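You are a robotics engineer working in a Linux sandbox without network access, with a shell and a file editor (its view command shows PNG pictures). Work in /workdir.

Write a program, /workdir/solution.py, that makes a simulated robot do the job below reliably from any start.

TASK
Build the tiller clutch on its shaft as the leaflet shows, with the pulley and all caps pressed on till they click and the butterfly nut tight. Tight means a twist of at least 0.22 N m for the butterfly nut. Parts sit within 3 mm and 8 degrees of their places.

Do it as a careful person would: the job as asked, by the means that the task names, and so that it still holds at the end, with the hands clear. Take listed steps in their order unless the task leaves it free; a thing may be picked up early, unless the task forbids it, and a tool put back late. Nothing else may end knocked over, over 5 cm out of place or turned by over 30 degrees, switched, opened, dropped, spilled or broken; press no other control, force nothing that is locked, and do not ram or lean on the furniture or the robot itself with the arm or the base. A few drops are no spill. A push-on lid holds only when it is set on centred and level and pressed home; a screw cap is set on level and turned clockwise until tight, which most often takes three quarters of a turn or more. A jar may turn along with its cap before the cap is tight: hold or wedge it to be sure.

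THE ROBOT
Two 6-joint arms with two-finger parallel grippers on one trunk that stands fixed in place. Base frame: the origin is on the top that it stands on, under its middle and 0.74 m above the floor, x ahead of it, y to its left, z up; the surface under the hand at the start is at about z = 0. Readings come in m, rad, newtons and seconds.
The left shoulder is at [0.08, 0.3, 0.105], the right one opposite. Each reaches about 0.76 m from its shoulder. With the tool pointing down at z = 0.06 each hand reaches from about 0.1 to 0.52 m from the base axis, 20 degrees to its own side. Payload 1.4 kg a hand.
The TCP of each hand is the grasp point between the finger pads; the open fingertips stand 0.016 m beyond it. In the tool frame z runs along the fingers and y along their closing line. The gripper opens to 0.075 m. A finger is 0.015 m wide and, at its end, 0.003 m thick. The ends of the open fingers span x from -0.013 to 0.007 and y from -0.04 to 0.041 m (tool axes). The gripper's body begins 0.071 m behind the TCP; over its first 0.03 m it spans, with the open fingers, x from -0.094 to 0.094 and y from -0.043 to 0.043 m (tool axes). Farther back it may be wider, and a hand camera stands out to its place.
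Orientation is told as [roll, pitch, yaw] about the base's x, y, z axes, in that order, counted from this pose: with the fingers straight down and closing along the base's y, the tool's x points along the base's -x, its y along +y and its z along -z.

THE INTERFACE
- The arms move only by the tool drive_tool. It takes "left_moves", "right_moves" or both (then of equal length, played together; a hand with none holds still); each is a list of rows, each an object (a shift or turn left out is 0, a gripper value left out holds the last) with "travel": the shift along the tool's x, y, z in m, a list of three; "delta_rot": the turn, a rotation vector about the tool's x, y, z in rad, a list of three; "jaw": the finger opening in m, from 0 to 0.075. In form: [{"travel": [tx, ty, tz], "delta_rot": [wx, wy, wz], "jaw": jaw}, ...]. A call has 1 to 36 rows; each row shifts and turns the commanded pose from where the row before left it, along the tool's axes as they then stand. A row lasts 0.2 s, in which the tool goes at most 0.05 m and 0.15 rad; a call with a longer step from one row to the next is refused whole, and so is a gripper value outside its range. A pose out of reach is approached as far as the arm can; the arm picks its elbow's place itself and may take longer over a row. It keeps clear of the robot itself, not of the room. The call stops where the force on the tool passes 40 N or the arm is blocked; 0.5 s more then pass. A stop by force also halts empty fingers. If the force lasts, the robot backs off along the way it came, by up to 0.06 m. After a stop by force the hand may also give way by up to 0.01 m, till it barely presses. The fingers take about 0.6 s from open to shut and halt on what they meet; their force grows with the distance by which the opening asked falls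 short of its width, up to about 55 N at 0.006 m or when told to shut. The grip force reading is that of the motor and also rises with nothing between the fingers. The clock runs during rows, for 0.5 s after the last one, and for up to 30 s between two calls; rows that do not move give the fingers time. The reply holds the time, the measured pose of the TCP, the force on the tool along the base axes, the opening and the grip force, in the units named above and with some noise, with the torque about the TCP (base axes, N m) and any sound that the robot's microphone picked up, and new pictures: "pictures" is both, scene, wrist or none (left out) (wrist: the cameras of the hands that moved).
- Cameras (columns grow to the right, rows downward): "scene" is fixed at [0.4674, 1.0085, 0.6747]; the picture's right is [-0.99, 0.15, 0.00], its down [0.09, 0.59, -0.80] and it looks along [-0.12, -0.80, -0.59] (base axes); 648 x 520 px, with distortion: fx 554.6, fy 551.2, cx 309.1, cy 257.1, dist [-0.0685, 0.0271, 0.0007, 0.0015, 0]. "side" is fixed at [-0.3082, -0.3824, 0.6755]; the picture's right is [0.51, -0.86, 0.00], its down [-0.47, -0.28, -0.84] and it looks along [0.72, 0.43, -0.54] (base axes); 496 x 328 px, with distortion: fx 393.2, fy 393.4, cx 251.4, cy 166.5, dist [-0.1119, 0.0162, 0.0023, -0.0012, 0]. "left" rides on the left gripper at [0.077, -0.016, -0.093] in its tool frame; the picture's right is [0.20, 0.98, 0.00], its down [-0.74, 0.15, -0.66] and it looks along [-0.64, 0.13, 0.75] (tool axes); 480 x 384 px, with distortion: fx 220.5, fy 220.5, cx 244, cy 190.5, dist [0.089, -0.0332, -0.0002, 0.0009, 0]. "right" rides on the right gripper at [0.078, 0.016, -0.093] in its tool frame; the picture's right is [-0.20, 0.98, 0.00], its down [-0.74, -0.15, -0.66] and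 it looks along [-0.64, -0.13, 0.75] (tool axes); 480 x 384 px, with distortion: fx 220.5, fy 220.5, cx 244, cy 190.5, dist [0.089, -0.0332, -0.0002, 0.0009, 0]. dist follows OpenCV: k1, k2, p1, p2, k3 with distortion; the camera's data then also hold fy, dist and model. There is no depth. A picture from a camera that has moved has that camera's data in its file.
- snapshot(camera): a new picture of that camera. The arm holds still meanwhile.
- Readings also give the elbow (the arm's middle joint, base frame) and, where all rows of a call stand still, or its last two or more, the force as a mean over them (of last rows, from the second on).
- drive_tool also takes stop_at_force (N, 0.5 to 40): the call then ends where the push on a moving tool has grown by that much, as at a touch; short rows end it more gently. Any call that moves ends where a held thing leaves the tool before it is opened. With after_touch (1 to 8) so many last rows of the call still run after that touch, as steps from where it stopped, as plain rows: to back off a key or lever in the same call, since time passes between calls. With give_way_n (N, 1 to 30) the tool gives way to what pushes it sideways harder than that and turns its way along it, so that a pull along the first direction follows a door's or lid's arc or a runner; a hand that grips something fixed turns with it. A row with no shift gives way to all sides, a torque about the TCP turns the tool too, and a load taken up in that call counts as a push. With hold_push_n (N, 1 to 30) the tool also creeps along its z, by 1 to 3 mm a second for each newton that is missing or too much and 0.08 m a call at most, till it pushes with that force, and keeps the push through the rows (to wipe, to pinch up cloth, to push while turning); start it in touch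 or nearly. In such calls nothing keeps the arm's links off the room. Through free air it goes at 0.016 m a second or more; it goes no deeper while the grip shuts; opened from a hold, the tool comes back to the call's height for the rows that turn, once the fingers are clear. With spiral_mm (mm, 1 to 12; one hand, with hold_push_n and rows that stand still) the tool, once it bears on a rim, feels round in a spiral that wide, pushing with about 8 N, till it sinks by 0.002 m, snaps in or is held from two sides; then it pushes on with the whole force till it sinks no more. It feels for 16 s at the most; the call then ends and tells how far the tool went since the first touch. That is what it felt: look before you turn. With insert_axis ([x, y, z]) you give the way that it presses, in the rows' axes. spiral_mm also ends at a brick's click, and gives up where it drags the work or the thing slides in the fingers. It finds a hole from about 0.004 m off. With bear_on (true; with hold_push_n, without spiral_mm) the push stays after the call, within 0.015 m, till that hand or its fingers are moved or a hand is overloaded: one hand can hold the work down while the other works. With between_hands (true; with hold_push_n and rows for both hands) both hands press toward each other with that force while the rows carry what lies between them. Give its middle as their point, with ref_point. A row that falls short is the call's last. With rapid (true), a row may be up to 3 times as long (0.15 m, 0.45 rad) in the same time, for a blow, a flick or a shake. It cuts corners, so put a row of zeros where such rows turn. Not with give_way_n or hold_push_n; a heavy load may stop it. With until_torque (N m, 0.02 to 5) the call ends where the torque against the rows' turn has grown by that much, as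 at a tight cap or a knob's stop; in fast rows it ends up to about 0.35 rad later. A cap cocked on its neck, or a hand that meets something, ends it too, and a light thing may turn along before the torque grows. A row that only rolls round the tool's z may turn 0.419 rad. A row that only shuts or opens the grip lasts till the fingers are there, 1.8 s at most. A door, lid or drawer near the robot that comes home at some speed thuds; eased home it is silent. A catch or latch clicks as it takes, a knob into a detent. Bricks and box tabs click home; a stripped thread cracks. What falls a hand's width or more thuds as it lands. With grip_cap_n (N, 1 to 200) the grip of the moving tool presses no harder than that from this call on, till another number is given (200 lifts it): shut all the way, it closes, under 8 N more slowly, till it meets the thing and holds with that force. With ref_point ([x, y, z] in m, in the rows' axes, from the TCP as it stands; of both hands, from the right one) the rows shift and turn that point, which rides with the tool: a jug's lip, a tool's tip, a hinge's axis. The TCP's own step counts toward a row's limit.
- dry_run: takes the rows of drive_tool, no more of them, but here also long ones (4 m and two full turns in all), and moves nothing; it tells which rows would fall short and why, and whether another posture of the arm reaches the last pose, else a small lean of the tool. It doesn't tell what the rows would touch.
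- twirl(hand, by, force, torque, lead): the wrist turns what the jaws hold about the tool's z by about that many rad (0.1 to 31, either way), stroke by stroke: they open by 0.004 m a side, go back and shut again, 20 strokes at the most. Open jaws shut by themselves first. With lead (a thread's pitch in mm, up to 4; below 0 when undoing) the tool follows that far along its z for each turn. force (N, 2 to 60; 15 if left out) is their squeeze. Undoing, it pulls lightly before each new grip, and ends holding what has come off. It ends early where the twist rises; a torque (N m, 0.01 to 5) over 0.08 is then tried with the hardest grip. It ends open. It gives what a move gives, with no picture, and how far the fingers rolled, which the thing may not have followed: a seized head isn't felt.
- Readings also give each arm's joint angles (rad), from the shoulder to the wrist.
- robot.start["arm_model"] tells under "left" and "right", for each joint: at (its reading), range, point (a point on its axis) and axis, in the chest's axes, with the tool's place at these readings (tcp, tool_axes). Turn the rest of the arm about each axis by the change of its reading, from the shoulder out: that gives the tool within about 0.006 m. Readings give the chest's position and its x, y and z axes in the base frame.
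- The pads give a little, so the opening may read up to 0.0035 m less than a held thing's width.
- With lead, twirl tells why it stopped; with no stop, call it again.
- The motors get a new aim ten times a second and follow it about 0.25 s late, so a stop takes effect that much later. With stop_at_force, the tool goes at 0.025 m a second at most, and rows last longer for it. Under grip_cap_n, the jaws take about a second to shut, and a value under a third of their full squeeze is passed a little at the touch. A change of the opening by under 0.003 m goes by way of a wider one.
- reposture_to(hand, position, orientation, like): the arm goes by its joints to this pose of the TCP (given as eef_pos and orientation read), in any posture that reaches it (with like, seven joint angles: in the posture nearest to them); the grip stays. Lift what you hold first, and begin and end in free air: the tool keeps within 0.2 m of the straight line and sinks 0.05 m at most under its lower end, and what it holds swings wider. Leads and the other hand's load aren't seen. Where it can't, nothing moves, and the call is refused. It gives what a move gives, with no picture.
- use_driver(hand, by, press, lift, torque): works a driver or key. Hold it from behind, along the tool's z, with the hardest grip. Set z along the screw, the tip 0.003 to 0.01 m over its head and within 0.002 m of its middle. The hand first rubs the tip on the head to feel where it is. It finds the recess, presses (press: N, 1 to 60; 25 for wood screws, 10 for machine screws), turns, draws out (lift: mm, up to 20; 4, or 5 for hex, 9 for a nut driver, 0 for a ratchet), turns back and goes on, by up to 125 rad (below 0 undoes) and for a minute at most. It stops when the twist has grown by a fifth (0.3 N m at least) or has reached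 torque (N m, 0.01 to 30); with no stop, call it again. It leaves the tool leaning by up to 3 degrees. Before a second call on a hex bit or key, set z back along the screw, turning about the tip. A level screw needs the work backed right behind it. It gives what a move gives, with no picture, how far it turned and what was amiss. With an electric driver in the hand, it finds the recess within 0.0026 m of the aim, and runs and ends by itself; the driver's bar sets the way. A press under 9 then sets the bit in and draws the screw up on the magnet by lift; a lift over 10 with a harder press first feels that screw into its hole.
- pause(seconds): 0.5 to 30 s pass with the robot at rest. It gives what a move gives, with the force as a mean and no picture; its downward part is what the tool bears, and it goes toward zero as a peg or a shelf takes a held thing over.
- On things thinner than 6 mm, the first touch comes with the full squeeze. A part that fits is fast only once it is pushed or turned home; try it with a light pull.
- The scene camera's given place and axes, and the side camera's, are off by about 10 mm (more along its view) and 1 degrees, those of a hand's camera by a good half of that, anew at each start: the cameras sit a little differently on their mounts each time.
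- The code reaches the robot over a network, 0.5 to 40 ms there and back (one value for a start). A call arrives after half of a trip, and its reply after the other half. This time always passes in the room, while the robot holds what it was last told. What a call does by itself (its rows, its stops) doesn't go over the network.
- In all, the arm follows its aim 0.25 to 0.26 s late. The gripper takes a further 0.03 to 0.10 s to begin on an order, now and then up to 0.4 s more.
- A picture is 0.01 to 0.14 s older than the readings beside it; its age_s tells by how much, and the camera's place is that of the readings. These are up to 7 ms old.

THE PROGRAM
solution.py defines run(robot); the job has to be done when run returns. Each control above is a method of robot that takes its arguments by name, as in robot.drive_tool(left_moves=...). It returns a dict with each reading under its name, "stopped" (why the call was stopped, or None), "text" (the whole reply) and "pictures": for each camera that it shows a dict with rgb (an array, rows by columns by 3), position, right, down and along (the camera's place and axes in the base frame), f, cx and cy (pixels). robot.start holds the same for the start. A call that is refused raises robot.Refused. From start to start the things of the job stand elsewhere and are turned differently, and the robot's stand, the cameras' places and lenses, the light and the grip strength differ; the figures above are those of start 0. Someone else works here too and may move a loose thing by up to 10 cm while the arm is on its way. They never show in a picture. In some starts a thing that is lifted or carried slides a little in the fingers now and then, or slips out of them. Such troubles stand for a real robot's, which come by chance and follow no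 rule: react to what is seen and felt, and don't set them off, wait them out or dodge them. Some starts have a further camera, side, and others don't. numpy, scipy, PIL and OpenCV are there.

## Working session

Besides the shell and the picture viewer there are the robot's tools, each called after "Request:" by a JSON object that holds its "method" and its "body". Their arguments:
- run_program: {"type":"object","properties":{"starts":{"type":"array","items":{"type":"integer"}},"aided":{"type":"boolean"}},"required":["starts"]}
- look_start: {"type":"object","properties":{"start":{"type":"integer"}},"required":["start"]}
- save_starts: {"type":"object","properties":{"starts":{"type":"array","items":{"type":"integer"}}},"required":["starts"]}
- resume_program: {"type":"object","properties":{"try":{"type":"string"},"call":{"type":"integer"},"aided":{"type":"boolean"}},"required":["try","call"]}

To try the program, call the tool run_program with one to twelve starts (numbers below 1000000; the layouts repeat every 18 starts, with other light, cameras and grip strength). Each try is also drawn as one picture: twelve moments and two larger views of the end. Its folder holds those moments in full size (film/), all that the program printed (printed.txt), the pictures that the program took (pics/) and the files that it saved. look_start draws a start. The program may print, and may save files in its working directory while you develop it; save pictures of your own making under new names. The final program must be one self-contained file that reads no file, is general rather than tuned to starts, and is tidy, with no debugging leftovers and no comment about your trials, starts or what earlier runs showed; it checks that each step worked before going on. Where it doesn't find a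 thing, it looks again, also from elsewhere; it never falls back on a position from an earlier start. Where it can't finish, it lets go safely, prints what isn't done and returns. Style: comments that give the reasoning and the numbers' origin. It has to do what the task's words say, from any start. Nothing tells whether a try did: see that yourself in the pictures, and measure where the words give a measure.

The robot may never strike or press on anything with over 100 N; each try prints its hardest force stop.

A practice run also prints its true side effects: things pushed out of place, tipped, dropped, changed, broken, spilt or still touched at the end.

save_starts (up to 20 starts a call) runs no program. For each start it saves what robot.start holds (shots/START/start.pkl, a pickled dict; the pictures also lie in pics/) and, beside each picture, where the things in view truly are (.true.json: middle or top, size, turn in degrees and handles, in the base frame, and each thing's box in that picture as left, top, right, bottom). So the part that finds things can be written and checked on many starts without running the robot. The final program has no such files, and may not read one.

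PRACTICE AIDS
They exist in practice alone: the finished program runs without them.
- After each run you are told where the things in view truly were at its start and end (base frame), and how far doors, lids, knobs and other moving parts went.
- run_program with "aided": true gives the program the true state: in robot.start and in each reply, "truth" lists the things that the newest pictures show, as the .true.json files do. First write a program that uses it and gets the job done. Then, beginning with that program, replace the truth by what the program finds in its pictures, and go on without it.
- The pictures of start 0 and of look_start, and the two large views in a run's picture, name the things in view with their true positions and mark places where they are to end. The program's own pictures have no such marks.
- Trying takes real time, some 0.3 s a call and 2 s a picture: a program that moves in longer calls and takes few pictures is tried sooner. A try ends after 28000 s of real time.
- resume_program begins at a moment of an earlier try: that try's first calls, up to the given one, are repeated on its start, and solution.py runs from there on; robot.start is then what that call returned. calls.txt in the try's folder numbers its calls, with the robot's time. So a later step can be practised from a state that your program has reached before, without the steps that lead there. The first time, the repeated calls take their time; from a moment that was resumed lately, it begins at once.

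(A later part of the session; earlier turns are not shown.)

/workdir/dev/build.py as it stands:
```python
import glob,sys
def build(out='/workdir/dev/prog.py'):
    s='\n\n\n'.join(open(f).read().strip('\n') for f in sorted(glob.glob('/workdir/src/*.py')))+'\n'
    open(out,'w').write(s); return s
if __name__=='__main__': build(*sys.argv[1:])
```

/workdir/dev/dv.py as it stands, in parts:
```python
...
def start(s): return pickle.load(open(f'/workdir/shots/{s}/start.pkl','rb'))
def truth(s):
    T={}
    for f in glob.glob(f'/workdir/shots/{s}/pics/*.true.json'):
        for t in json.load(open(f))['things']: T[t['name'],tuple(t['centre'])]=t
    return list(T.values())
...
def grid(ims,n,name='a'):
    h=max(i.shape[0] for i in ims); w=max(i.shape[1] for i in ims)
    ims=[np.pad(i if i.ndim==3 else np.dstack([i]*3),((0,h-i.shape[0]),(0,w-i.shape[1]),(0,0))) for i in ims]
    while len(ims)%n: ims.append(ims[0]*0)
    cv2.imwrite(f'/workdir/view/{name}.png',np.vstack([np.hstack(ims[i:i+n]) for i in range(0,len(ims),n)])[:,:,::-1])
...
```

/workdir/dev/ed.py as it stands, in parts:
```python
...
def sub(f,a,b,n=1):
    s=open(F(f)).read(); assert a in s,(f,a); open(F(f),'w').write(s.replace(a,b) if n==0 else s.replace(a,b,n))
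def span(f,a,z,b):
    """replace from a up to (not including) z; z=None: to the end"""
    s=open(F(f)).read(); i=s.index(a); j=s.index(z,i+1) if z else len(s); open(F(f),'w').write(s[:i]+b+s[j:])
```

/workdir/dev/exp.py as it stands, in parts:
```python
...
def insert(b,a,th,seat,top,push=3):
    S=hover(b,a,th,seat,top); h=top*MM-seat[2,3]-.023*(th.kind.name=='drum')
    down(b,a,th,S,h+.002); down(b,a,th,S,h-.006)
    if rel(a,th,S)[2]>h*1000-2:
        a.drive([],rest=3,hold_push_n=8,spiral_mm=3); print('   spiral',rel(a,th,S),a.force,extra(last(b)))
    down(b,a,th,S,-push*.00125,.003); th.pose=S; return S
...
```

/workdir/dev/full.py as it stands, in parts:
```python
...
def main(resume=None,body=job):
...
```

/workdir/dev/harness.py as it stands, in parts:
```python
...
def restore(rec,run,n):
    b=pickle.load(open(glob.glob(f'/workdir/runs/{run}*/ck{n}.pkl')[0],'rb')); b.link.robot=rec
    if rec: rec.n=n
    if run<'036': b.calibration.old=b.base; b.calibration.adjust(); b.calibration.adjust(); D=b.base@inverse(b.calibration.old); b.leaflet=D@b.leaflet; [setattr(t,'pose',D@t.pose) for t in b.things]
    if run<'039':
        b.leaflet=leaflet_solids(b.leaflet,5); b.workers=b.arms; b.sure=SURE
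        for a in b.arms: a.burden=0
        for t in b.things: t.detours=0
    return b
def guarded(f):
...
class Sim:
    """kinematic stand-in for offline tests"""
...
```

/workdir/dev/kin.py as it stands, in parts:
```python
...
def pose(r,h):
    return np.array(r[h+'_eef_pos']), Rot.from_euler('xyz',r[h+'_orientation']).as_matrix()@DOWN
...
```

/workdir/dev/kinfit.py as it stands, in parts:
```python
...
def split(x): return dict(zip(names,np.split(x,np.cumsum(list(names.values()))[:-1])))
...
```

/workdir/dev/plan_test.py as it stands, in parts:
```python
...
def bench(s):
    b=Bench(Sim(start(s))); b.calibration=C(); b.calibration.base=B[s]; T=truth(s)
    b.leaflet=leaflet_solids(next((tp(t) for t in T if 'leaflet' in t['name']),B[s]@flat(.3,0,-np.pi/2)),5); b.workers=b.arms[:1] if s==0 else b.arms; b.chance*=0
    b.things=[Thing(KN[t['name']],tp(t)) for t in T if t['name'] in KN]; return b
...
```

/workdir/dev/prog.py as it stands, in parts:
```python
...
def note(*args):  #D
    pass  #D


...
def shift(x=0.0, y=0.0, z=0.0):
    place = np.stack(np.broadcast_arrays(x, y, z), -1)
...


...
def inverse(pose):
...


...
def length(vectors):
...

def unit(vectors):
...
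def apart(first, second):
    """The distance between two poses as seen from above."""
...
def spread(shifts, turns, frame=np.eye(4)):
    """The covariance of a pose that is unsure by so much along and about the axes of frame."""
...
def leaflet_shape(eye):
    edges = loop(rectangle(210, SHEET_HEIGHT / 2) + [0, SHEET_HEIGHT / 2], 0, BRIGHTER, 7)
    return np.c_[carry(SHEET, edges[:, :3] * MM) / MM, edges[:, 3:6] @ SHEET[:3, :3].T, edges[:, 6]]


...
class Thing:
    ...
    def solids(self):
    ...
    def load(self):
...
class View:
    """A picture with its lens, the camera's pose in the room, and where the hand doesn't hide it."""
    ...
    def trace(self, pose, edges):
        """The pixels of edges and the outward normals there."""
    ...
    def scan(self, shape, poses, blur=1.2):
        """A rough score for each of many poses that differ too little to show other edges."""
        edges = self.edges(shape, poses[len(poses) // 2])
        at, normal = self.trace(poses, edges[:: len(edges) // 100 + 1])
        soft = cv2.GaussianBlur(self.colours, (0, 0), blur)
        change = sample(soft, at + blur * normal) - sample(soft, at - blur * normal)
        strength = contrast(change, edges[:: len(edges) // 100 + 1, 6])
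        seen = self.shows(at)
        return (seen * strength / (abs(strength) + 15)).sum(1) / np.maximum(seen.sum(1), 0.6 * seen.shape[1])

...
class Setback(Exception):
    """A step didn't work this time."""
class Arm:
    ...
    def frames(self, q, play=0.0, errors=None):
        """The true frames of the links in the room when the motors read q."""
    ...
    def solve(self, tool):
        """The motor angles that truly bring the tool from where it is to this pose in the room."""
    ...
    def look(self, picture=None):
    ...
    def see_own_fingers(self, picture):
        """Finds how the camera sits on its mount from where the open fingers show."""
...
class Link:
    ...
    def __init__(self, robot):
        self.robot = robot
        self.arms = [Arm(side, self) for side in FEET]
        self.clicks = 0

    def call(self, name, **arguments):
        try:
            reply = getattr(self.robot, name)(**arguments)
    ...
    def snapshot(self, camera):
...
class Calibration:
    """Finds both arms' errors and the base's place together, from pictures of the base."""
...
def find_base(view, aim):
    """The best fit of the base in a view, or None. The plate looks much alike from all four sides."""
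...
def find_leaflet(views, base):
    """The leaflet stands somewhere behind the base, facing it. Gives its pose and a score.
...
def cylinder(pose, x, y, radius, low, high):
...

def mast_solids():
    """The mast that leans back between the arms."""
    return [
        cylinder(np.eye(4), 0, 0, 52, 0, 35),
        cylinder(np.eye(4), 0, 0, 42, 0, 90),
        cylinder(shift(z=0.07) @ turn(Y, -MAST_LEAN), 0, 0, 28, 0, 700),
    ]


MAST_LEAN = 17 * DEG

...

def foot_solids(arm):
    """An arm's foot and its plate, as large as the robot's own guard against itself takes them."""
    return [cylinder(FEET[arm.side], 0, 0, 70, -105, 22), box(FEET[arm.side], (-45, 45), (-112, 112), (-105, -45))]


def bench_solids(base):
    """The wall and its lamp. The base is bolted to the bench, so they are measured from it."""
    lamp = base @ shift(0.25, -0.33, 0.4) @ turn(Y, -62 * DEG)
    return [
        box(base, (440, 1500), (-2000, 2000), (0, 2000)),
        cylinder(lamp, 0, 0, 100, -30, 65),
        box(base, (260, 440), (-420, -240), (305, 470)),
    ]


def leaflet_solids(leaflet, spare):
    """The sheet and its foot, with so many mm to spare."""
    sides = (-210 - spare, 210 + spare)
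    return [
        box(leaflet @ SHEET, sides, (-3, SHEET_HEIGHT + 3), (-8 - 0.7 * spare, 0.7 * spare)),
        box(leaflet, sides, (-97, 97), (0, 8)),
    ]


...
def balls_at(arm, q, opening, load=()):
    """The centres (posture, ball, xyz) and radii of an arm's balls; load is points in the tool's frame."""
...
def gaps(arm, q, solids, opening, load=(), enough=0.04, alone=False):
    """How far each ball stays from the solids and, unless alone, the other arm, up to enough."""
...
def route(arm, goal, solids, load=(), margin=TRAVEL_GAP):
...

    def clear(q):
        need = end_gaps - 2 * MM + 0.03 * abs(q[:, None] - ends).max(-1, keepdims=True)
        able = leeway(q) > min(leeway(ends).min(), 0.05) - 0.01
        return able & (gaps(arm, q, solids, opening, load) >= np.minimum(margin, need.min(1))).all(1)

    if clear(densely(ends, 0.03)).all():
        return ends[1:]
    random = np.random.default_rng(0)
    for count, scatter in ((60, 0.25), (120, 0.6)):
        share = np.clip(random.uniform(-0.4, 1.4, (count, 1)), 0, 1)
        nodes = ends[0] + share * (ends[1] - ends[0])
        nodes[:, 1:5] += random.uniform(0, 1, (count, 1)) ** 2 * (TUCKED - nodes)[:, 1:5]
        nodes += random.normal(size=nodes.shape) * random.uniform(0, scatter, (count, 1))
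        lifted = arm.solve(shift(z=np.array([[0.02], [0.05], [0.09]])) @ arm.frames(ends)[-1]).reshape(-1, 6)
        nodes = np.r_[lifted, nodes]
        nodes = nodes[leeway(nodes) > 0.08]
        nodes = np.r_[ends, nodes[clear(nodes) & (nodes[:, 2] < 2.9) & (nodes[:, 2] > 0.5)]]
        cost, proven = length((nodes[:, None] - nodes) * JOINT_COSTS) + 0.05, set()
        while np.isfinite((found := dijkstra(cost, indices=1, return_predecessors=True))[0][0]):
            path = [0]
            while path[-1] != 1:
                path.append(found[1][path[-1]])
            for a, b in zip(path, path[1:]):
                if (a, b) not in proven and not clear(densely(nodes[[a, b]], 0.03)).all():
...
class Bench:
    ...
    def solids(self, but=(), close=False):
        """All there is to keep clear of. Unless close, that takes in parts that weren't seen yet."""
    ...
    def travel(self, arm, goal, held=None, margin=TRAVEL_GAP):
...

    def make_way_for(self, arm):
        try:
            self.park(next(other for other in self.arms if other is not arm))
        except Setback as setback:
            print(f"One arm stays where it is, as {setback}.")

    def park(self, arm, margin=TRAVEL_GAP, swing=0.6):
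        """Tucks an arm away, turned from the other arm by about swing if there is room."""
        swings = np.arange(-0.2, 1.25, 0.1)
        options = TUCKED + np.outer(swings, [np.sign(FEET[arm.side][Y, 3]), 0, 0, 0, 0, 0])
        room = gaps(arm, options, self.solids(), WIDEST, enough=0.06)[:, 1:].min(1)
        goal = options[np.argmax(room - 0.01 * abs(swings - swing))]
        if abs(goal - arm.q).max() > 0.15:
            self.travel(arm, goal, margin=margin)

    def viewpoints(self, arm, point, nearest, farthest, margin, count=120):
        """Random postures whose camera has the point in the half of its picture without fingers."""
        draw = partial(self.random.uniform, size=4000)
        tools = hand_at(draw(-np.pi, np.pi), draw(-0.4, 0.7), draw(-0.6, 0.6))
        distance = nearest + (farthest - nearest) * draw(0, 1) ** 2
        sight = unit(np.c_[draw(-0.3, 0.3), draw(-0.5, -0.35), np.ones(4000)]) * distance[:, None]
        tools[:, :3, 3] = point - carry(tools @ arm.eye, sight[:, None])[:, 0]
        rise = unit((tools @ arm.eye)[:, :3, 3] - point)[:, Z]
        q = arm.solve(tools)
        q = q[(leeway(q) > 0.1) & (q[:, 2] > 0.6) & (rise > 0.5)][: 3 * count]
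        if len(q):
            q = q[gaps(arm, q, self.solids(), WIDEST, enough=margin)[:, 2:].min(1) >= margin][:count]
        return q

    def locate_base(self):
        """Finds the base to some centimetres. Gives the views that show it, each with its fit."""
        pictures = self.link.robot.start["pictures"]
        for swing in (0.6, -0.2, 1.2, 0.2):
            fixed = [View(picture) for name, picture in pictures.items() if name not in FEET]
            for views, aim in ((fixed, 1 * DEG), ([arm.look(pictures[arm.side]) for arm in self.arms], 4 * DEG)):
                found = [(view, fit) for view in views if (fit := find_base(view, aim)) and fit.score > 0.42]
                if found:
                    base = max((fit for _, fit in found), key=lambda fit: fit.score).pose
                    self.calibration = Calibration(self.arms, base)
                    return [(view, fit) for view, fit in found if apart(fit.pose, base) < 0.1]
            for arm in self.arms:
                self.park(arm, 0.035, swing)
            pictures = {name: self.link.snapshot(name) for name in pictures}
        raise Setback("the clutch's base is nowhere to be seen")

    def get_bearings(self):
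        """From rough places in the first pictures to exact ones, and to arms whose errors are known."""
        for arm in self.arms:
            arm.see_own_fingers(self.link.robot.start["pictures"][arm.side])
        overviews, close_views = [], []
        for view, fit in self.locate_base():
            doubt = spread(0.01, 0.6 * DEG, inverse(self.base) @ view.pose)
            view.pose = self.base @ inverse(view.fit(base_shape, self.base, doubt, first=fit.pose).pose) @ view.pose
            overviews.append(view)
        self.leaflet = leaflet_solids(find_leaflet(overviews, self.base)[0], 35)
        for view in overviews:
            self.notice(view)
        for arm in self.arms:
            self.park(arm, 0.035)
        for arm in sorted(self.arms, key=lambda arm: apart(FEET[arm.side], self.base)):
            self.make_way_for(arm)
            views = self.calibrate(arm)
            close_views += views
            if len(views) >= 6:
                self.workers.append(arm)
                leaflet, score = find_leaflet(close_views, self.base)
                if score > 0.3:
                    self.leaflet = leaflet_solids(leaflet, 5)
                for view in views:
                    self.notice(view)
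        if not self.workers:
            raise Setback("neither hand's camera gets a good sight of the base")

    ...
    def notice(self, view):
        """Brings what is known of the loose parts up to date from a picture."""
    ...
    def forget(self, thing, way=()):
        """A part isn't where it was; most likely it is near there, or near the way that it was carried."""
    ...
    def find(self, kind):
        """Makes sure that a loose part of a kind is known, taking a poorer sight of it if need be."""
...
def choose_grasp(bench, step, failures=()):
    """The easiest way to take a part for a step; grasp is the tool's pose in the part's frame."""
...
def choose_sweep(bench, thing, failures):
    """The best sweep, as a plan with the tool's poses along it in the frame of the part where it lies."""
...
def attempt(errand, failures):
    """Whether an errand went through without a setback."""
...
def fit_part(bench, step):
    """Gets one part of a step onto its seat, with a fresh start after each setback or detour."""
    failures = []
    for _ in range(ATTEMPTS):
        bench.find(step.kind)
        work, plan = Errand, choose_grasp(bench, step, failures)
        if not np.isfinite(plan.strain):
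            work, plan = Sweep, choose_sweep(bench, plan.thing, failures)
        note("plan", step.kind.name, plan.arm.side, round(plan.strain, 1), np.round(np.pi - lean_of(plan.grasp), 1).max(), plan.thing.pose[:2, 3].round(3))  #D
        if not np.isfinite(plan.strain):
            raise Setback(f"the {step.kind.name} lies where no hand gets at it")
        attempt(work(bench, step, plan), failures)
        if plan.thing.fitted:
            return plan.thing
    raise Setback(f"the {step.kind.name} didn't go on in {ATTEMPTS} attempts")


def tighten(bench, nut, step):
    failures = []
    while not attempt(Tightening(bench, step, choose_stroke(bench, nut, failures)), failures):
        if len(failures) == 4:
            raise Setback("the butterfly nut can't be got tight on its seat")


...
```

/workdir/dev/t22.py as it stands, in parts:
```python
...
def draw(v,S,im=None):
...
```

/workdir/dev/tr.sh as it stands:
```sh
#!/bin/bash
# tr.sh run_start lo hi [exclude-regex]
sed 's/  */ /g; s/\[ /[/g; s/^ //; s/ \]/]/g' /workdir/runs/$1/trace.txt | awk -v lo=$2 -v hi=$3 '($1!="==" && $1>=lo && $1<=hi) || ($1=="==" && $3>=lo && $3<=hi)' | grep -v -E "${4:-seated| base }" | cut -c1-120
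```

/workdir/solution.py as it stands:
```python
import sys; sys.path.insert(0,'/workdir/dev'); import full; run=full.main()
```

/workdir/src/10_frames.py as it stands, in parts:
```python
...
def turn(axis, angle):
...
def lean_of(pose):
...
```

```bash
cd /workdir/dev && cat >> t51.py <<'E'
    from t22 import draw
    IM=globals().get('IM',[])
    for v in ov[:1]:
        im=draw(v,bench_solids(b.base)[1:]+b.leaflet[:1])
        IM.append(im)
    print(len(ov),[(i,x.pose[:3,3],x.half) for i,x in enumerate(b.solids()) if i in(7,8)], balls_at(b.arms[1],b.arms[1].q,WIDEST)[0][0,10:17])
grid(IM,2)
E
python3 t51.py | grep -v '^\[60'
```

```text
83 base [0.27 0.05] 0.48077525144412026 leaflet [0.56 0.17] -94.14412604024191 0.24042762535205786 [([0.594, 0.173, 0.133], -94.0)]
left [-0.01  0.44  1.33  1.4   0.01 -0.01] [0.39 0.3  0.11] [(3, 15, 16)]
right [ 0.21  0.45  1.3   1.42 -0.01  0.2 ] [ 0.39 -0.22  0.11] [(7, 12, -48), (8, 15, -5)]
1 [(7, array([ 0.51, -0.28,  0.41]), array([0.  , 0.  , 0.05])), (8, array([ 0.62, -0.28,  0.39]), array([0.09, 0.09, 0.08]))] [[ 0.37 -0.24  0.37]
 [ 0.4  -0.23  0.36]
 [ 0.44 -0.22  0.35]
 [ 0.44 -0.22  0.31]
 [ 0.49 -0.21  0.3 ]
 [ 0.51 -0.21  0.27]
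 [ 0.44 -0.22  0.28]]
88 base [ 0.38 -0.17] 45.16997627065012 leaflet [0.52 0.13] -42.26777050013483 0.04383565147141904 [([0.571, 0.094, 0.133], -43.0)]
left [-0.01  0.08  1.75  1.33  0.01 -0.01] [0.3  0.3  0.12] [(3, 19, -44)]
right [ 0.01  0.46  1.29  1.43 -0.01  0.01] [ 0.39 -0.29  0.11] []
1 [(7, array([ 0.78, -0.24,  0.41]), array([0.  , 0.  , 0.05])), (8, array([ 0.87, -0.16,  0.39]), array([0.09, 0.09, 0.08]))] [[ 0.38 -0.3   0.36]
 [ 0.41 -0.3   0.36]
 [ 0.45 -0.3   0.35]
 [ 0.45 -0.3   0.31]
 [ 0.5  -0.3   0.3 ]
 [ 0.52 -0.3   0.27]
 [ 0.45 -0.3   0.28]]
```

View /workdir/view/a.png

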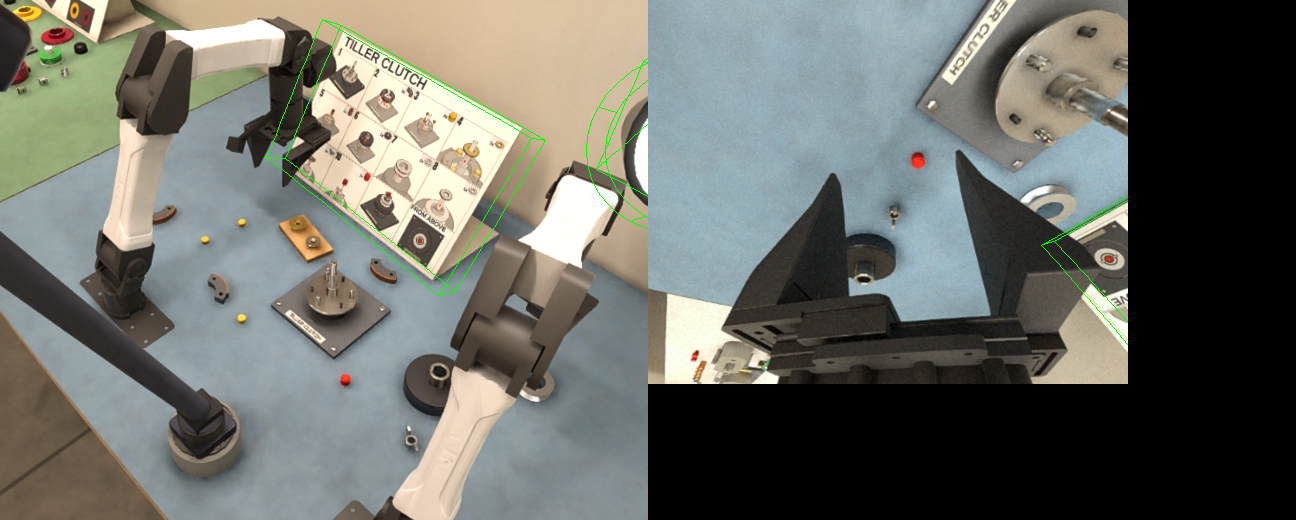

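```bash
cd /workdir/dev && cat ed.py && python3 - <<'E'
from ed import *
span('70','    def make_way_for','    def viewpoints','''    def make_way_for(self, arm):
        self.park(next(other for other in self.arms if other is not arm))

    def park(self, arm, margin=TRAVEL_GAP, swing=0.6):
        """Tucks an arm away, turned from the other arm by about swing if there is room."""
        swings = np.arange(-0.2, 1.25, 0.1)
        options = TUCKED + np.outer(swings, [np.sign(FEET[arm.side][Y, 3]), 0, 0, 0, 0, 0])
        room = gaps(arm, options, self.solids(), WIDEST, enough=0.06)[:, 1:].min(1)
        goal = options[np.argmax(room - 0.01 * abs(swings - swing))]
        try:
            if abs(goal - arm.q).max() > 0.15:
                self.travel(arm, goal, margin=margin)
        except Setback as setback:
            print(f"One arm stays where it is, as {setback}.")

''')
span('70','    def locate_base','        for arm in sorted(self.arms, key=lambda arm: apart(FEET','''    def sights_of_base(self, pictures):
        """The views that show the base, each put in its place by it. The first fixes the base to some centimetres."""
        fixed = [View(picture) for name, picture in pictures.items() if name not in FEET]
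        for views, aim in ((fixed, 1 * DEG), ([arm.look(pictures[arm.side]) for arm in self.arms], 4 * DEG)):
            if found := [(view, fit) for view in views if (fit := find_base(view, aim)) and fit.score > 0.42]:
                break
        for view, fit in sorted(found, key=lambda sight: -sight[1].score):
            self.calibration = self.calibration or Calibration(self.arms, fit.pose)
            if apart(fit.pose, self.base) < 0.1:
                doubt = spread(0.01, 0.6 * DEG, inverse(self.base) @ view.pose)
                view.pose = self.base @ inverse(view.fit(base_shape, self.base, doubt, first=fit.pose).pose) @ view.pose
                yield view

    def survey(self):
        """Finds the base and the leaflet roughly. The arms may hide them, so they swing aside till both have shown."""
        pictures, views, score = self.link.robot.start["pictures"], [], 0
        for arm in self.arms:
            arm.see_own_fingers(pictures[arm.side])
        for swing in (0.6, -0.2, 1.2, 0.2):
            views += self.sights_of_base(pictures)
            if views:
                leaflet, score = find_leaflet(views, self.base)
                self.leaflet = leaflet_solids(leaflet, 35)
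            for arm in self.arms:
                self.park(arm, 0.035, swing)
            if score > 0.15:
                break
            pictures = {name: self.link.snapshot(name) for name in pictures}
        if not views:
            raise Setback("the clutch's base is nowhere to be seen")
        for view in views:
            self.notice(view)

    def get_bearings(self):
        """From rough places to exact ones, and to arms whose errors are known."""
        self.survey()
        close_views = []
''')
sub('60','''        lifted = arm.solve(shift(z=np.array([[0.02], [0.05], [0.09]])) @ arm.frames(ends)[-1]).reshape(-1, 6)
        nodes = np.r_[lifted, nodes]
''','''        nodes = np.r_[exits, nodes]
''')
sub('60','''    random = np.random.default_rng(0)
''','''    # The likeliest ways out of a tight place are straight up and straight back.
    tools, far = arm.frames(ends)[-1], np.array([[0.02], [0.05], [0.09], [0.14]])
    back = unit((FEET[arm.side] - tools)[:, :2, 3]).T[:, None]
    exits = arm.solve(np.r_[shift(z=far) @ tools, shift(*far * back) @ tools]).reshape(-1, 6)
    random = np.random.default_rng(0)
''')
sub('60','(-8 - 0.7 * spare, 0.7 * spare)','(-4 - 1.5 * spare, 0.7 * spare)')
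E
cat > t51.py <<'E'
from plan_test import *
class Stop(Exception): pass
def starts():
    D={int(d.split('/')[-2]):d for d in glob.glob('/workdir/shots/*/start.pkl')}
    for s,d in D.items(): yield s,pickle.load(open(d,'rb')),truth(s)
    for d in sorted(glob.glob('/workdir/runs/0[34]*_start*/log.pkl')):
        s=int(d.split('start')[1].split('/')[0].split('_')[0]); L=None
        if s in D: continue
        try: L=pickle.load(open(d,'rb'))
        except Exception: continue
        if L[0]['clock']==0 and 'arm_model' in L[0]: D[s]=d; yield s,L[0],L[0].get('truth',[])
if __name__=='__main__':
  import os
  if not os.path.exists('starts.pkl'): pickle.dump(list(starts()),open('starts.pkl','wb'))
  for s,st,T in pickle.load(open('starts.pkl','rb'))[int(sys.argv[1])::2]:
    b=Bench(Sim(st)); o=[]
    def follow(a,path,*x): o.append(len(path)); a.q=path[-1]
    Arm.follow=follow
    def snap(n): raise Stop
    b.link.snapshot=snap; b.notice=lambda v:0
    fl=prog.find_leaflet
    def f(*a):
        r=fl(*a); o.append(round(r[1],2)); o.extend(round(length(t['centre'][:2]-r[0][:2,3])*1000) for t in T if 'leaflet' in t['name']); return r
    prog.find_leaflet=f
    try: b.survey()
    except Stop: o.append('again')
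    prog.find_leaflet=fl
    print(s,*o,end=' | ',flush=True)
E
python3 - <<'E'
import sys; sys.argv=['x']
from t51 import *
pickle.dump(list(starts()),open('starts.pkl','wb'))
E
(python3 t51.py 0 > /tmp/a0 2>&1 & python3 t51.py 1 >/tmp/a1 2>&1; wait; cat /tmp/a0 /tmp/a1)
```

```text
import glob
def F(f): return glob.glob('/workdir/src/'+f+'*')[0]
def sub(f,a,b,n=1):
    s=open(F(f)).read(); assert a in s,(f,a); open(F(f),'w').write(s.replace(a,b) if n==0 else s.replace(a,b,n))
def span(f,a,z,b):
    """replace from a up to (not including) z; z=None: to the end"""
    s=open(F(f)).read(); i=s.index(a); j=s.index(z,i+1) if z else len(s); open(F(f),'w').write(s[:i]+b+s[j:])
3 0.56 9 1 1 | 901 0.42 8 2 1 | 8 0.4 9 1 1 | 17 0.46 13 1 1 | 905 0.54 9 1 1 | 913 0.57 1 1 | 9 0.46 17 2 1 | 2 0.4 5 1 1 | 13 0.48 1 1 | 14 0.22 16 2 1 | 906 0.36 27 1 3 | 907 0.28 10 2 1 | 917 0.5 24 1 1 | 7 0.3 7 2 1 | 911 0.27 9 1 2 | 10 0.5 10 1 1 | 904 0.35 17 1 2 | 916 0.29 4 1 1 | 16 0.59 18 2 1 | 1 0.6 32 2 1 | 29 0.51 3 1 2 | 54 0.27 21 1 2 | 57 0.53 7 1 1 | 59 0.54 15 1 1 | 61 0.25 23 2 1 | 66 0.24 11 2 1 | 69 0.44 22 2 1 | 72 0.25 22 1 2 | 75 0.47 6 1 1 | 80 0.46 4 1 1 | 83 0.24 39 1 3 | 86 0.46 6 3 1 | 88 0.04 58 2 1 again | 909 0.54 24 2 1 | 914 0.56 10 3 1 | 5 0.37 14 1 1 | 908 0.42 10 1 1 | 915 0.46 21 1 1 | 918 0.22 16 1 2 | 903 0.58 4 1 1 | 11 0.23 20 1 3 | 6 0.17 8 1 2 | 19 0.4 11 2 1 | 900 0.48 9 1 2 | 910 0.48 12 1 1 | 919 0.37 8 2 1 | 0 0.51 9 1 2 | 902 0.3 29 2 1 | 18 0.53 11 1 2 | 15 0.4 11 1 1 | 12 0.45 16 3 1 | 4 0.19 5 1 2 | 912 0.43 41 1 1 | 40 0.35 9 1 3 | 56 0.52 13 2 1 | 58 0.29 14 1 3 | 60 0.18 20 1 3 | 63 0.42 46 1 1 | 67 0.64 1 1 | 71 0.44 32 1 1 | 73 0.47 5 1 1 | 76 0.21 17 1 2 | 82 0.44 6 1 1 | 85 0.55 1 1 | 87 0.43 8 1 1 | 89 0.32 15 1 1 | 
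```

```bash
cd /workdir/dev && tail -12 ../runs/042_start76/trace.txt; tail -14 ../runs/042_start86/trace.txt; tail -22 ../runs/042_start87/trace.txt | cut -c1-150; cat pv.py nv.py
```

```text
  94 wide [ 0.6 -0.4 -0.5 -0.1  0.9 -0. ] 0.76 T[285 216  52] y61 t0
  97 grip [-0.1 -0.1  0.1 -0.1  0.2  0. ] 0.69 T[331  38  91] y-25 t0
  97 wide [-0.2 -0.   0.5 -0.1  0.8  0. ] 0.69 T[331  38  91] y-25 t0
  97 base [ 0.2  0.5 -0.9 -0.   0.  -0. ] 0.6 
  101 fed [ 0.2 -0.5 -0.3] [-0.7 -0.5 -0.4] T[332  38  52] y-25 t0
  101 seated [ 0.2 -0.5 -0.3] T[332  38  52] y-25 t0
== ck 104 shoe 216
 104 plan shoe left 12.2 0.4 [0.17 0.29] 
  108 confirm [ 0. -0.  0.  0.  0. -0.] 1.14 T[144 291   7] y177 t0
108 ! Trying again, as the shoe needs another grip than it seemed.
 109 plan shoe left inf 1.2 [0.17 0.29] 
109 ! GAVE UP the shoe lies where no hand gets at it
200 ! search [ 0.47 -0.53] ['pin cap']
203 ! search [ 0.57 -0.38] ['pin cap']
206 ! search [0.05 0.07] ['pin cap']
 210 plan pin cap left 9.1 0.6 [0.03 0.06] 
  214 confirm [ 0.7 -0.5  0.   0.   0.   2.5] 0.58 T[33 60  5] y126 t0
214 ! Trying again, as the pin cap needs another grip than it seemed.
 215 plan pin cap left 10.9 0.6 [0.03 0.06] 
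  219 confirm [-0.   1.1  0.   0.   0.  -0.9] 0.54 T[33 60  5] y126 t0
219 ! Trying again, as the pin cap doesn't show where it was.
220 ! search [ 0.56 -0.2 ] ['pin cap']
224 ! search [ 0.57 -0.38] ['pin cap']
227 ! search [0.04 0.07] ['pin cap']
 231 plan pin cap right inf 1.2 [0.03 0.06] 
231 ! GAVE UP the pin cap lies where no hand gets at it
  147 fed [-0.1  0.2  5.4] [ 1.8 -1.7  3. ] T[451 -25  70] y-169 t0
  150 fed [ 0.8 -0.5  5.5] [ 2.2 -1.2  3.9] T[452 -26  70] y-169 t0
  153 fed [ 1.1 -0.4  5.4] [ 2.6 -1.4  2.9] T[452 -26  70] y-169 t0
  156 fed [-0.3  1.   5.2] [ 2.6 -1.7  1.8] T[451 -25  70] y-169 t1
  159 fed [-0.   0.3  5. ] [ 1.9 -2.1  5. ] T[451 -25  70] y-169 t1
  161 seated [-0.5 -1.4 -0.8] T[450 -28  63] y-169 t1
== ck 164 pin cap 300
 164 plan pin cap left 3.3 0.4 [0.51 0.16] 
  168 confirm [-0.   0.   0.   0.   0.   1.5] 0.98 T[512 162   5] y-69 t0
  172 closed [-0.1  0.6  0.1] 0.0129 T[512 163   5] y-69 t0
  174 grip [-0.2 -0.1  0.2 -0.  -0.  -0. ] 0.89 T[511 163  46] y-69 t0
  174 wide [ 0.6 -0.2 -0.1 -1.  -2.9  0. ] 0.91 T[511 163  46] y-69 t0
177 !      ~~~~~~~~~^^^^^^^^^^^^^^
  File "/workdir/dev/prog.py", line 594, in scan
    change = sample(soft, at + blur * normal) - sample(soft, at - blur * normal)
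             ~~~~~~^^^^^^^^^^^^^^^^^^^^^^^^^^
  File "/workdir/dev/prog.py", line 529, in sample
    return cv2.remap(image, pixels[..., 0], pixels[..., 1], method, borderMode=cv2.BORDER_REPLICATE)
           ~~~~~~~~~^^^^^^^^^^^^^^^^^^^^^^^^^^^^^^^^^^^^^^^^^^^^^^^^^^^^^^^^^^^^^^^^^^^^^^^^^^^^^^^^
cv2.error: OpenCV(4.12.0) /io/opencv/modules/imgproc/src/imgwarp.cpp:1703: error: (-215:Assertion failed) !_map1.empty() in function 'remap'


from dv import *
# pv.py run start n...   show snapshots by call number
L={r.get('n'):r for r in log(int(sys.argv[1]),sys.argv[2])}; ims=[]
for n in map(int,sys.argv[3:]):
    while L[n]['name']!='snapshot': n+=1
    c=L[n]['args']['camera']; im=np.ascontiguousarray(np.uint8(L[n]['pictures'][c]['rgb'])[::-1,::-1] if c in FEET else L[n]['pictures'][c]['rgb']); cv2.putText(im,f'{n} {c}',(4,16),0,.5,(255,255,0)); ims.append(im)
grid(ims,min(3,len(ims)))
from dv import *
# usage: nv.py run_start tag lo hi
N=[]
for d in sys.argv[1].split(','):
    for f in sorted(glob.glob(f'/workdir/runs/{d}/notes.pkl')): N+=pickle.load(open(f,'rb'))
tag=sys.argv[2] if len(sys.argv)>2 else 'all'; lo,hi=(int(sys.argv[3]),int(sys.argv[4])) if len(sys.argv)>4 else (0,1e9)
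ims=[n[6] for n in N if (tag=='all' or n[1] in tag) and lo<=n[0]<=hi]; grid(ims[:60],min(10,len(ims)))
```

```bash
cd /workdir/dev && python3 pv.py 42 86 209 213 218; bash tr.sh 042_start87 125 147
```

```text
125 grip [-0.1 0.4 0.1 -0. -0. 0.] 0.82 T[420 21 89] y-164 t1
125 wide [0.1 -0.6 -2. 10.2 3.7 -0.] 0.57 T[420 21 89] y-164 t1
127 fed [1.9 -1.2 0.3] [1.1 -0.5 4.] T[422 21 64] y-165 t1
== ck 133 pin cap 258
133 plan pin cap left 3.2 0.4 [0.44 0.12] 
137 confirm [-0.1 0. 0. 0. 0. -0.8] 0.99 T[442 122 5] y-109 t0
140 closed [0.3 0.1 1.2] 0.0129 T[442 122 5] y-109 t0
142 grip [1.5 -0.5 -0.5 0. 0. -0.] 0.86 T[443 122 50] y-110 t0
142 wide [1.5 -0.5 -0.6 0.4 1.1 -0.] 0.86 T[443 122 50] y-110 t0
145 grip [0. 0. -0. -0. -0. -0.] 0.94 T[448 -27 82] y-169 t1
145 wide [0.2 -0. -0.2 0.1 0.4 0.] 0.94 T[448 -27 82] y-169 t1
147 fed [-0.1 0.2 5.4] [1.8 -1.7 3.] T[451 -25 70] y-169 t0
```

View /workdir/view/a.png

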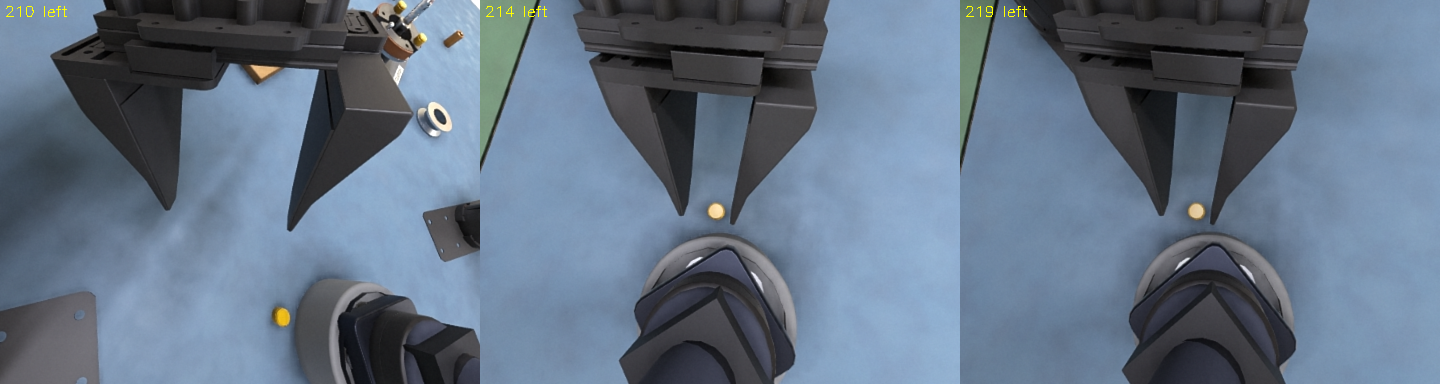

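```bash
cd /workdir/dev && cat t50.py; sed -n '/^def leeway/,/^def weight/p;/^LIMITS/p;/^def hand_at/,/^$/p;/STRAIGHT_ELBOW =/p' ../src/10_frames.py; grep -n "LIMITS\|STRAIGHT" ../src/10_frames.py; sed -n '/^def pin_cap_shape/,/^def thrust/p;/^def sleeve_shape/,/^def drum/p;/^def thread_cap_shape/,/^def board/p' ../src/25_parts.py; cat ../src/20_shapes.py
```

```text
from plan_test import *
b=bench(4); b.things=[]; 
for k in map(kind_named,sys.argv[1:]):
    print(k.name)
    for r in (80,90,100,115,130):
        o=''
        for ang in (-40,-20,0,20,40):
            p=FEET['left'][:2,3]+r*MM*np.array([np.cos(ang*DEG),np.sin(ang*DEG)])
            for yaw in np.arange(0,360/len(k.alike),45):
                t=Thing(k,flat(*p,yaw*DEG)@shift(-k.middle[0,3])); ch='.'
                for a in b.arms:
                    for h in k.holds:
                        if ch=='.' and np.isfinite(table_strain(b,a,t,h,t.pose@turn(Z,k.alike)[:,None]@h.grasps).min()): ch=a.side[0]
                o+=ch
            o+=' '
        print(r,o,flush=True)
STRAIGHT_ELBOW = -np.arctan2(*FOREARM)
def leeway(q):
    """How far (rad) a posture is from a joint's end, or from having the wrist over the foot.

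    There the swing is undefined, and the robot refuses the rows.
    """
    upper, fore, wrist = np.moveaxis(np.cumsum(q[..., 1:4], -1), -1, 0)
    out = UPPER_ARM * np.sin(upper) + np.hypot(*FOREARM) * np.sin(fore - STRAIGHT_ELBOW) + WRIST * np.sin(wrist)
    return np.nan_to_num(np.minimum(np.minimum(q - LOWEST, HIGHEST - q).min(-1), 3 * out - 0.05), nan=-1.0)


def weight_on_joints(q):
def hand_at(heading, pitch=0.0, side=0.0):
    """Fingers down with the camera behind the heading, then tipped ahead and to the side."""
    return turn(Z, heading) @ turn(X, side) @ turn(Y, -pitch) @ DOWNWARD
104:STRAIGHT_ELBOW = -np.arctan2(*FOREARM)
129:    elbow = bend + STRAIGHT_ELBOW
141:    out = UPPER_ARM * np.sin(upper) + np.hypot(*FOREARM) * np.sin(fore - STRAIGHT_ELBOW) + WRIST * np.sin(wrist)
def pin_cap_shape(eye):
    return prism(eye, circle(6.9), 0, 9.65, WARMER, 1.35, 1)


def thread_cap_shape(eye):
def thread_cap_shape(eye):
    return prism(eye, circle(7.4), 0, 13.8, WARMER, 2.8, 1)
    return prism(eye, circle(7.4), 0, 13.8, WARMER, 2.8, 1)




def sleeve_shape(eye):
def sleeve_shape(eye):
def sleeve_shape(eye):
    rim = loop(circle(9.5), 27.4, BRIGHTER)
    rim = loop(circle(9.5), 27.4, BRIGHTER)
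    rim = loop(circle(9.5), 27.4, BRIGHTER)
    return np.r_[prism(eye, circle(9.7), 0.8, 27.4, WARMER), rim[facing(eye, rim)], bore(eye, circle(6.3), 0.8, 27.4)]
    return np.r_[prism(eye, circle(9.7), 0.8, 27.4, WARMER), rim[facing(eye, rim)], bore(eye, circle(6.3), 0.8, 27.4)]
    return np.r_[prism(eye, circle(9.7), 0.8, 27.4, WARMER), rim[facing(eye, rim)], bore(eye, circle(6.3), 0.8, 27.4)]






def thrust_washer_shape(eye):
def thrust_washer_shape(eye):
def thrust_washer_shape(eye):
    return np.r_[prism(eye, circle(16.6), 0, 2.9, ANY), bore(eye, circle(6.5), 0, 2.9, ANY)]
    return np.r_[prism(eye, circle(16.6), 0, 2.9, ANY), bore(eye, circle(6.5), 0, 2.9, ANY)]




def top_washer_shape(eye):
def top_washer_shape(eye):
    rim = loop(circle(13.5), 2.9, ANY)
    rim = loop(circle(13.5), 2.9, ANY)
    return np.r_[prism(eye, circle(13.55), 0, 2.9, ANY, gap=4), rim, bore(eye, circle(5.6), 0, 2.9, ANY)]
    return np.r_[prism(eye, circle(13.55), 0, 2.9, ANY, gap=4), rim, bore(eye, circle(5.6), 0, 2.9, ANY)]




def board_shape(eye):
def board_shape(eye):
    return prism(eye, rectangle(55, 28), 0, 10, WARMER, gap=3)


def pulley_shape(eye):
    edges = [loop(circle(28.2), 17.4, WARMER), prism(eye, circle(28.05), 0.8, 2, ANY, gap=4), bore(eye, circle(15.15), 0, 17.4)]
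    return unhidden(eye, np.concatenate(edges), [(0, 0, 28, 15.3, 17.4), (0, 0, 19, 2.5, 15.3)])


def drum_shape(eye):
# --------------------------------------------------------------------------------------------
# Shapes. A shape is a function that tells which edges are seen from an eye, all in mm in the
# thing's own frame. An edge is a row: a point, the direction of the edge (the thing lies to
# its left as seen from the eye) and the kind of contrast to expect across it.
# --------------------------------------------------------------------------------------------

ANY, WARMER, BRIGHTER, DARKER = range(4)


def circle(radius, x=0.0, y=0.0):
    return arc(radius, 0, 360, 36, x, y)[:-1]


def arc(radius, first, last, pieces, x=0.0, y=0.0):
    angle = np.linspace(first, last, pieces + 1) * DEG
    return np.c_[x + radius * np.cos(angle), y + radius * np.sin(angle)]


def rectangle(half_x, half_y, x=0.0):
    return np.array([[1, 1], [-1, 1], [-1, -1], [1, -1]]) * [half_x, half_y] + [x, 0.0]


def strokes(starts, ends, kind, gap=1.5):
    """Edge points spread evenly over some straight lines, about gap apart."""
    starts, ends = np.reshape(starts, (-1, 3)), np.reshape(ends, (-1, 3))
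    marks = np.r_[0, np.cumsum(length(ends - starts))]
    count = int(np.ceil(marks[-1] / gap))
    along = (np.arange(count) + 0.5) * marks[-1] / max(count, 1)
    line = np.searchsorted(marks, along) - 1
    way = unit(ends - starts)[line]
    return np.c_[starts[line] + way * (along - marks[line])[:, None], way, np.full(count, kind)]


def loop(outline, z, kind, gap=1.5):
    """All of a level, counter-clockwise outline."""
    corners = np.c_[outline, np.full(len(outline), z)]
    return strokes(corners, np.roll(corners, -1, 0), kind, gap)


def facing(eye, edges):
    """Which points of a loop lie on walls that are turned toward the eye."""
    toward = eye - edges[:, :3]
    return toward[:, X] * edges[:, 4] - toward[:, Y] * edges[:, 3] > 0


def from_side(eye, edges):
    """A level loop as it runs for an eye that may be under it."""
    edges[eye[Z] < edges[:, Z], 3:6] *= -1
    return edges


def prism(eye, outline, low, high, kind, chamfer=0.0, gap=1.5):
    """The silhouette of an upright prism whose upper edge may be chamfered."""
    foot, head = loop(outline, low, kind, gap), loop(outline, high - chamfer, kind, gap)
    foot = foot[facing(eye, foot) == (eye[Z] > low)]
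    head = head[facing(eye, head) != (eye[Z] > high)]
    # Where the chamfer is turned away from the eye, its upper edge is the one that shows.
    slope = np.c_[head[:, 4], -head[:, 3], np.ones(len(head))]
    hidden = ((eye - head[:, :3]) * slope).sum(1) < 0
    head[hidden, :3] += chamfer * slope[hidden] * [-1, -1, 1]
    corners = np.c_[outline, np.full(len(outline), low)]
    front = facing(eye, np.c_[corners, np.roll(corners, -1, 0) - corners])
    rising, falling = corners[~front & np.roll(front, 1)], corners[front & ~np.roll(front, 1)]
    up = [0, 0, high - chamfer - low]
    flanks = strokes(np.r_[rising, falling + up], np.r_[rising + up, falling], kind, gap)
    return np.r_[from_side(eye, foot), from_side(eye, head), flanks]


def bore(eye, outline, low, high, kind=DARKER, gap=1.2):
    """The mouth of a hole, at the end that the eye sees."""
    return from_side(eye, loop(outline, high if eye[Z] > high else low, kind, gap))


def posts_in(frame, pose, posts):
    """Upright cylinders that stand in a pose's frame, told in another frame and a little wider."""
    posts = np.array(posts, float)
    x, y, low = (carry(inverse(frame) @ pose, posts[:, [0, 1, 3]] * MM) / MM).T
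    return list(zip(x, y, posts[:, 2] + 1.5, low, low + posts[:, 4] - posts[:, 3]))


def unhidden(eye, edges, posts):
    """The edges that are not behind any upright cylinder (x, y, radius, low, high)."""
    posts, points = np.array(posts, float), edges[:, None, :3]
    ray = eye - points + 1e-9
    ends = np.clip([(posts[:, 3] + 0.3 - points[..., Z]) / ray[..., Z], (posts[:, 4] - 0.3 - points[..., Z]) / ray[..., Z]], 0, 1)
    to_axis = posts[:, :2] - points[..., :2]
    nearest = (to_axis * ray[..., :2]).sum(-1) / np.square(ray[..., :2]).sum(-1)
    nearest = np.clip(nearest, ends.min(0), ends.max(0))
    inside = length(to_axis - nearest[..., None] * ray[..., :2]) < posts[:, 2] - 0.3
    return edges[~(inside & (ends[0] != ends[1])).any(1)]
```

```bash
cd /workdir/dev && python3 - <<'E'
from ed import *
span('60','def mast_solids','MAST_LEAN =','''def mast_solids(daring):
    """The mast that leans back between the arms."""
    return [
        cylinder(np.eye(4), 0, 0, 52 - daring / 4, 0, 35),
        cylinder(np.eye(4), 0, 0, 42 - daring, 0, 90),
        cylinder(shift(z=0.07) @ turn(Y, -MAST_LEAN), 0, 0, 28 - daring, 0, 700),
    ]


''')
span('60','def foot_solids','def bench_solids','''def foot_solids(arm):
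    """An arm's foot and its plate, as large as the robot's own guard against itself takes them."""
    foot = FEET[arm.side]
    return [cylinder(foot, 0, 0, 70 - arm.link.daring, -105, 22), box(foot, (-45, 45), (-112, 112), (-105, -45))]


''')
sub('70','mast_solids()','mast_solids(self.link.daring)')
sub('40','''        self.clicks = 0
''','''        self.clicks = 0
        # How many mm nearer than usual a hand may go to the robot itself, whose own guard stops it short of a touch.
        self.daring = 0
''')
span('90','    for _ in range(ATTEMPTS):','def tighten','''    for _ in range(ATTEMPTS):
        bench.find(step.kind)
        bench.link.daring = min(4 * len(failures), 12)
        work, plan = Errand, choose_grasp(bench, step, failures)
        if not np.isfinite(plan.strain):
            work, plan = Sweep, choose_sweep(bench, plan.thing, failures)
        note("plan", step.kind.name, plan.arm.side, round(plan.strain, 1), np.round(np.pi - lean_of(plan.grasp), 1).max(), plan.thing.pose[:2, 3].round(3))  #D
        if not np.isfinite(plan.strain):
            print(f"Looking again, as no hand gets at the {step.kind.name} where it seems to lie.")
            failures.append(None)
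            bench.forget(plan.thing)
        else:
            attempt(work(bench, step, plan), failures)
        if plan.thing.fitted:
            return plan.thing
    raise Setback(f"the {step.kind.name} didn't go on in {ATTEMPTS} attempts")


''')
sub('30','''        at, normal = self.trace(poses, edges[:: len(edges) // 100 + 1])
''','''        if not len(edges):
            return np.zeros(len(poses))
        edges = edges[:: len(edges) // 100 + 1]
        at, normal = self.trace(poses, edges)
''')
sub('30','edges[:: len(edges) // 100 + 1, 6]','edges[:, 6]')
E
sed -i 's/^    return b$/    b.link.daring=0\n    return b/' harness.py
sed -i 's/for r in (80,90,100,115,130)/for r in (60,70,80,90)/; s/^b=bench(4); /b=bench(4); b.link.daring=12; /' t50.py; python3 t50.py shoe "pin cap" pulley; sed -n '/^LOWEST/p;/^HIGHEST/p;/^UPPER_ARM/p' ../src/10_frames.py; cat lg.py
```

```text
shoe
60 ..r..l.. ..r...l. ......l. ........ ........ 
70 ..r..ll. ..r...l. ......ll ......ll ..l..... 
80 ..rl.lll llrlrlll ll....ll lll...ll ..l..... 
90 lrllllll llrlllll ll.lllll lll.l.ll lll...ll 
pin cap
60 . . . . . 
70 . . . . . 
80 l l l l . 
90 l l l l l 
pulley
60 . . . . . 
70 . . . . . 
80 . . . . . 
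90 l l l l . 
UPPER_ARM = 0.264
LOWEST = np.array([-2.58, -1.536, 0.035, -1.536, -1.536, -2.06])
HIGHEST = np.array([2.58, 2.06, 3.05, 1.536, 1.536, 2.06])
from harness import *
# lg.py run start lo hi name
L=log(int(sys.argv[1]),sys.argv[2])
for r in L:
    if int(sys.argv[3])<=r.get('n',0)<=int(sys.argv[4]):
        if r['name']=='drive_tool' and 'refused' not in r:
            s='left' if 'left_moves' in r['args'] else 'right'; p=np.array(r[s+'_eef_pos']); T=[t for t in r.get('truth',[]) if len(sys.argv)>5 and sys.argv[5] in t['name']]; t=min(T,key=lambda t:length(t['centre']-p),default=None)
            print(r['n'],s[0],len(r['args'][s+'_moves']),np.round(p*1000).astype(int),np.round(r[s+'_contact_force']).astype(int),r[s+'_opening'],t and (t['centre'],t['yaw'],t['tilt']),*[x[:170].replace('the commanded pose is now the measured one','') for x in extra(r)])
        else: print(r['n'],r['name'],r.get('refused',''))
```

```bash
cd /workdir/dev && python3 build.py && ls ../runs/042_start86/ck* | xargs -n1 basename | tr '\n' ' '; cat > rs.sh <<'E'
# rs.sh run n : make solution.py resume from a checkpoint; no args: from the start
cd /workdir/dev && python3 build.py
if [ -z "$1" ]; then A=""; else A="resume=('$1',$2)"; fi
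echo "import sys; sys.path.insert(0,'/workdir/dev'); import full; run=full.main($A)" > /workdir/solution.py
E
bash rs.sh 042_start76 104; echo; bash tr.sh 042_start72 88 100; python3 lg.py 42 72 90 95 shoe; bash tr.sh 042_start80 240 252;  python3 lg.py 42 80 248 251; bash tr.sh 042_start80 345 400 | cut -c1-110
```

```text
ck136.pkl ck158.pkl ck181.pkl ck40.pkl ck53.pkl ck75.pkl ck98.pkl 
89 confirm [0. 0. 0. 0. 0. -0.] 0.88 T[548 530 7] y116 t0
93 closed [-1.3 -0.2 -1.1] 0.0218 T[548 531 7] y121 t1
96 ! Trying again, as the fingers didn't get the shoe.
97 ! search [0.3 0.32] ['shoe']
100 ! search [0.24 0.11] ['shoe']
90 l 6 [538 530  43] [2 1 2] 0.0354 ([0.548, 0.53, 0.007], 116.0, 0)
91 l 5 [538 533  24] [2 0 1] 0.0354 ([0.548, 0.53, 0.007], 116.0, 0)
92 l 2 [539 530  24] [2 1 1] 0.0354 ([0.548, 0.53, 0.007], 116.0, 0)
93 l 3 [539 530  24] [0 0 0] 0.0218 ([0.548, 0.531, 0.007], 121.0, 1)
94 l 3 [539 530  24] [0 1 0] 0.0217 ([0.548, 0.531, 0.007], 121.0, 1)
95 l 3 [539 531  24] [0 0 0] 0.0277 ([0.548, 0.531, 0.007], 121.0, 0)
244 fed [-2. 1.2 1.3] [1.4 -0.2 3.1] T[500 55 83] y-38 t1
== ck 247 drum 438
247 plan drum left 4.6 0.7 [0.66 0.16] 
250 ! Trying again, as the left arm didn't get through (it fell short).
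251 plan drum left 5.9 0.7 [0.66 0.16] 
248 l 3 [499  57 180] [1 0 0] 0.0455 None
249 l 8 [660 156 101] [-3  0 -1] 0.0455 None
250 l 3 [655 158  69] [2 0 0] 0.0455 None
251 l 5 [655 158  66] [2 0 0] 0.0455 None
347 fed [0.4 0.5 4.4] [0.5 -0.5 5.6] T[501 55 103] y-9 t2
350 fed [0.4 0.7 4.5] [-0.5 0. 3.3] T[501 55 103] y-9 t2
353 fed [-0.1 0.8 4.6] [1.9 -1. 2.7] T[501 55 103] y-9 t2
356 fed [-0.7 0.3 4.4] [1.3 0. 2.4] T[500 55 103] y-8 t2
359 fed [-0.2 -0.6 4.7] [1. -0.5 2.7] T[501 55 103] y-8 t2
362 fed [-0. -0.7 4.4] [1.2 0.1 4.2] T[501 55 103] y-8 t2
365 fed [-0.3 0.5 4.4] [0.8 -0.2 5.5] T[500 55 103] y-9 t2
367 fed [0.6 0.5 10.6] [-0.5 1.1 0.4] T[501 55 109] y-9 t2
371 fed [0.9 1.3 4.4] [-0.4 -0.4 3.7] T[501 55 103] y-9 t2
374 fed [0.6 1.2 4.4] [0.3 -1.9 2.7] T[501 55 103] y-9 t2
377 fed [0.4 1.4 4.3] [0. -1.7 2.6] T[500 56 103] y-9 t2
380 fed [0.4 1.4 4.5] [-1.1 -0.1 0.2] T[500 56 103] y-8 t2
383 fed [-0.4 0.3 4.8] [2.4 -0.8 3.4] T[500 56 103] y-8 t3
386 fed [-1.3 0.1 4.5] [1.2 -0.5 3.2] T[499 55 103] y-8 t2
389 fed [-1.2 -1.2 5.1] [2.8 -0.3 2.5] T[500 54 103] y-8 t2
392 fed [-0.8 -1.2 4.7] [1. 0. 2.8] T[500 54 103] y-8 t2
395 fed [-0.6 -1.4 4.6] [0.5 0.4 4.7] T[500 54 103] y-7 t2
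397 fed [-0.2 -1. 10.7] [-0.6 0.2 0.7] T[501 55 110] y-8 t2
398 ! Trying again, as the top washer doesn't go on.
```

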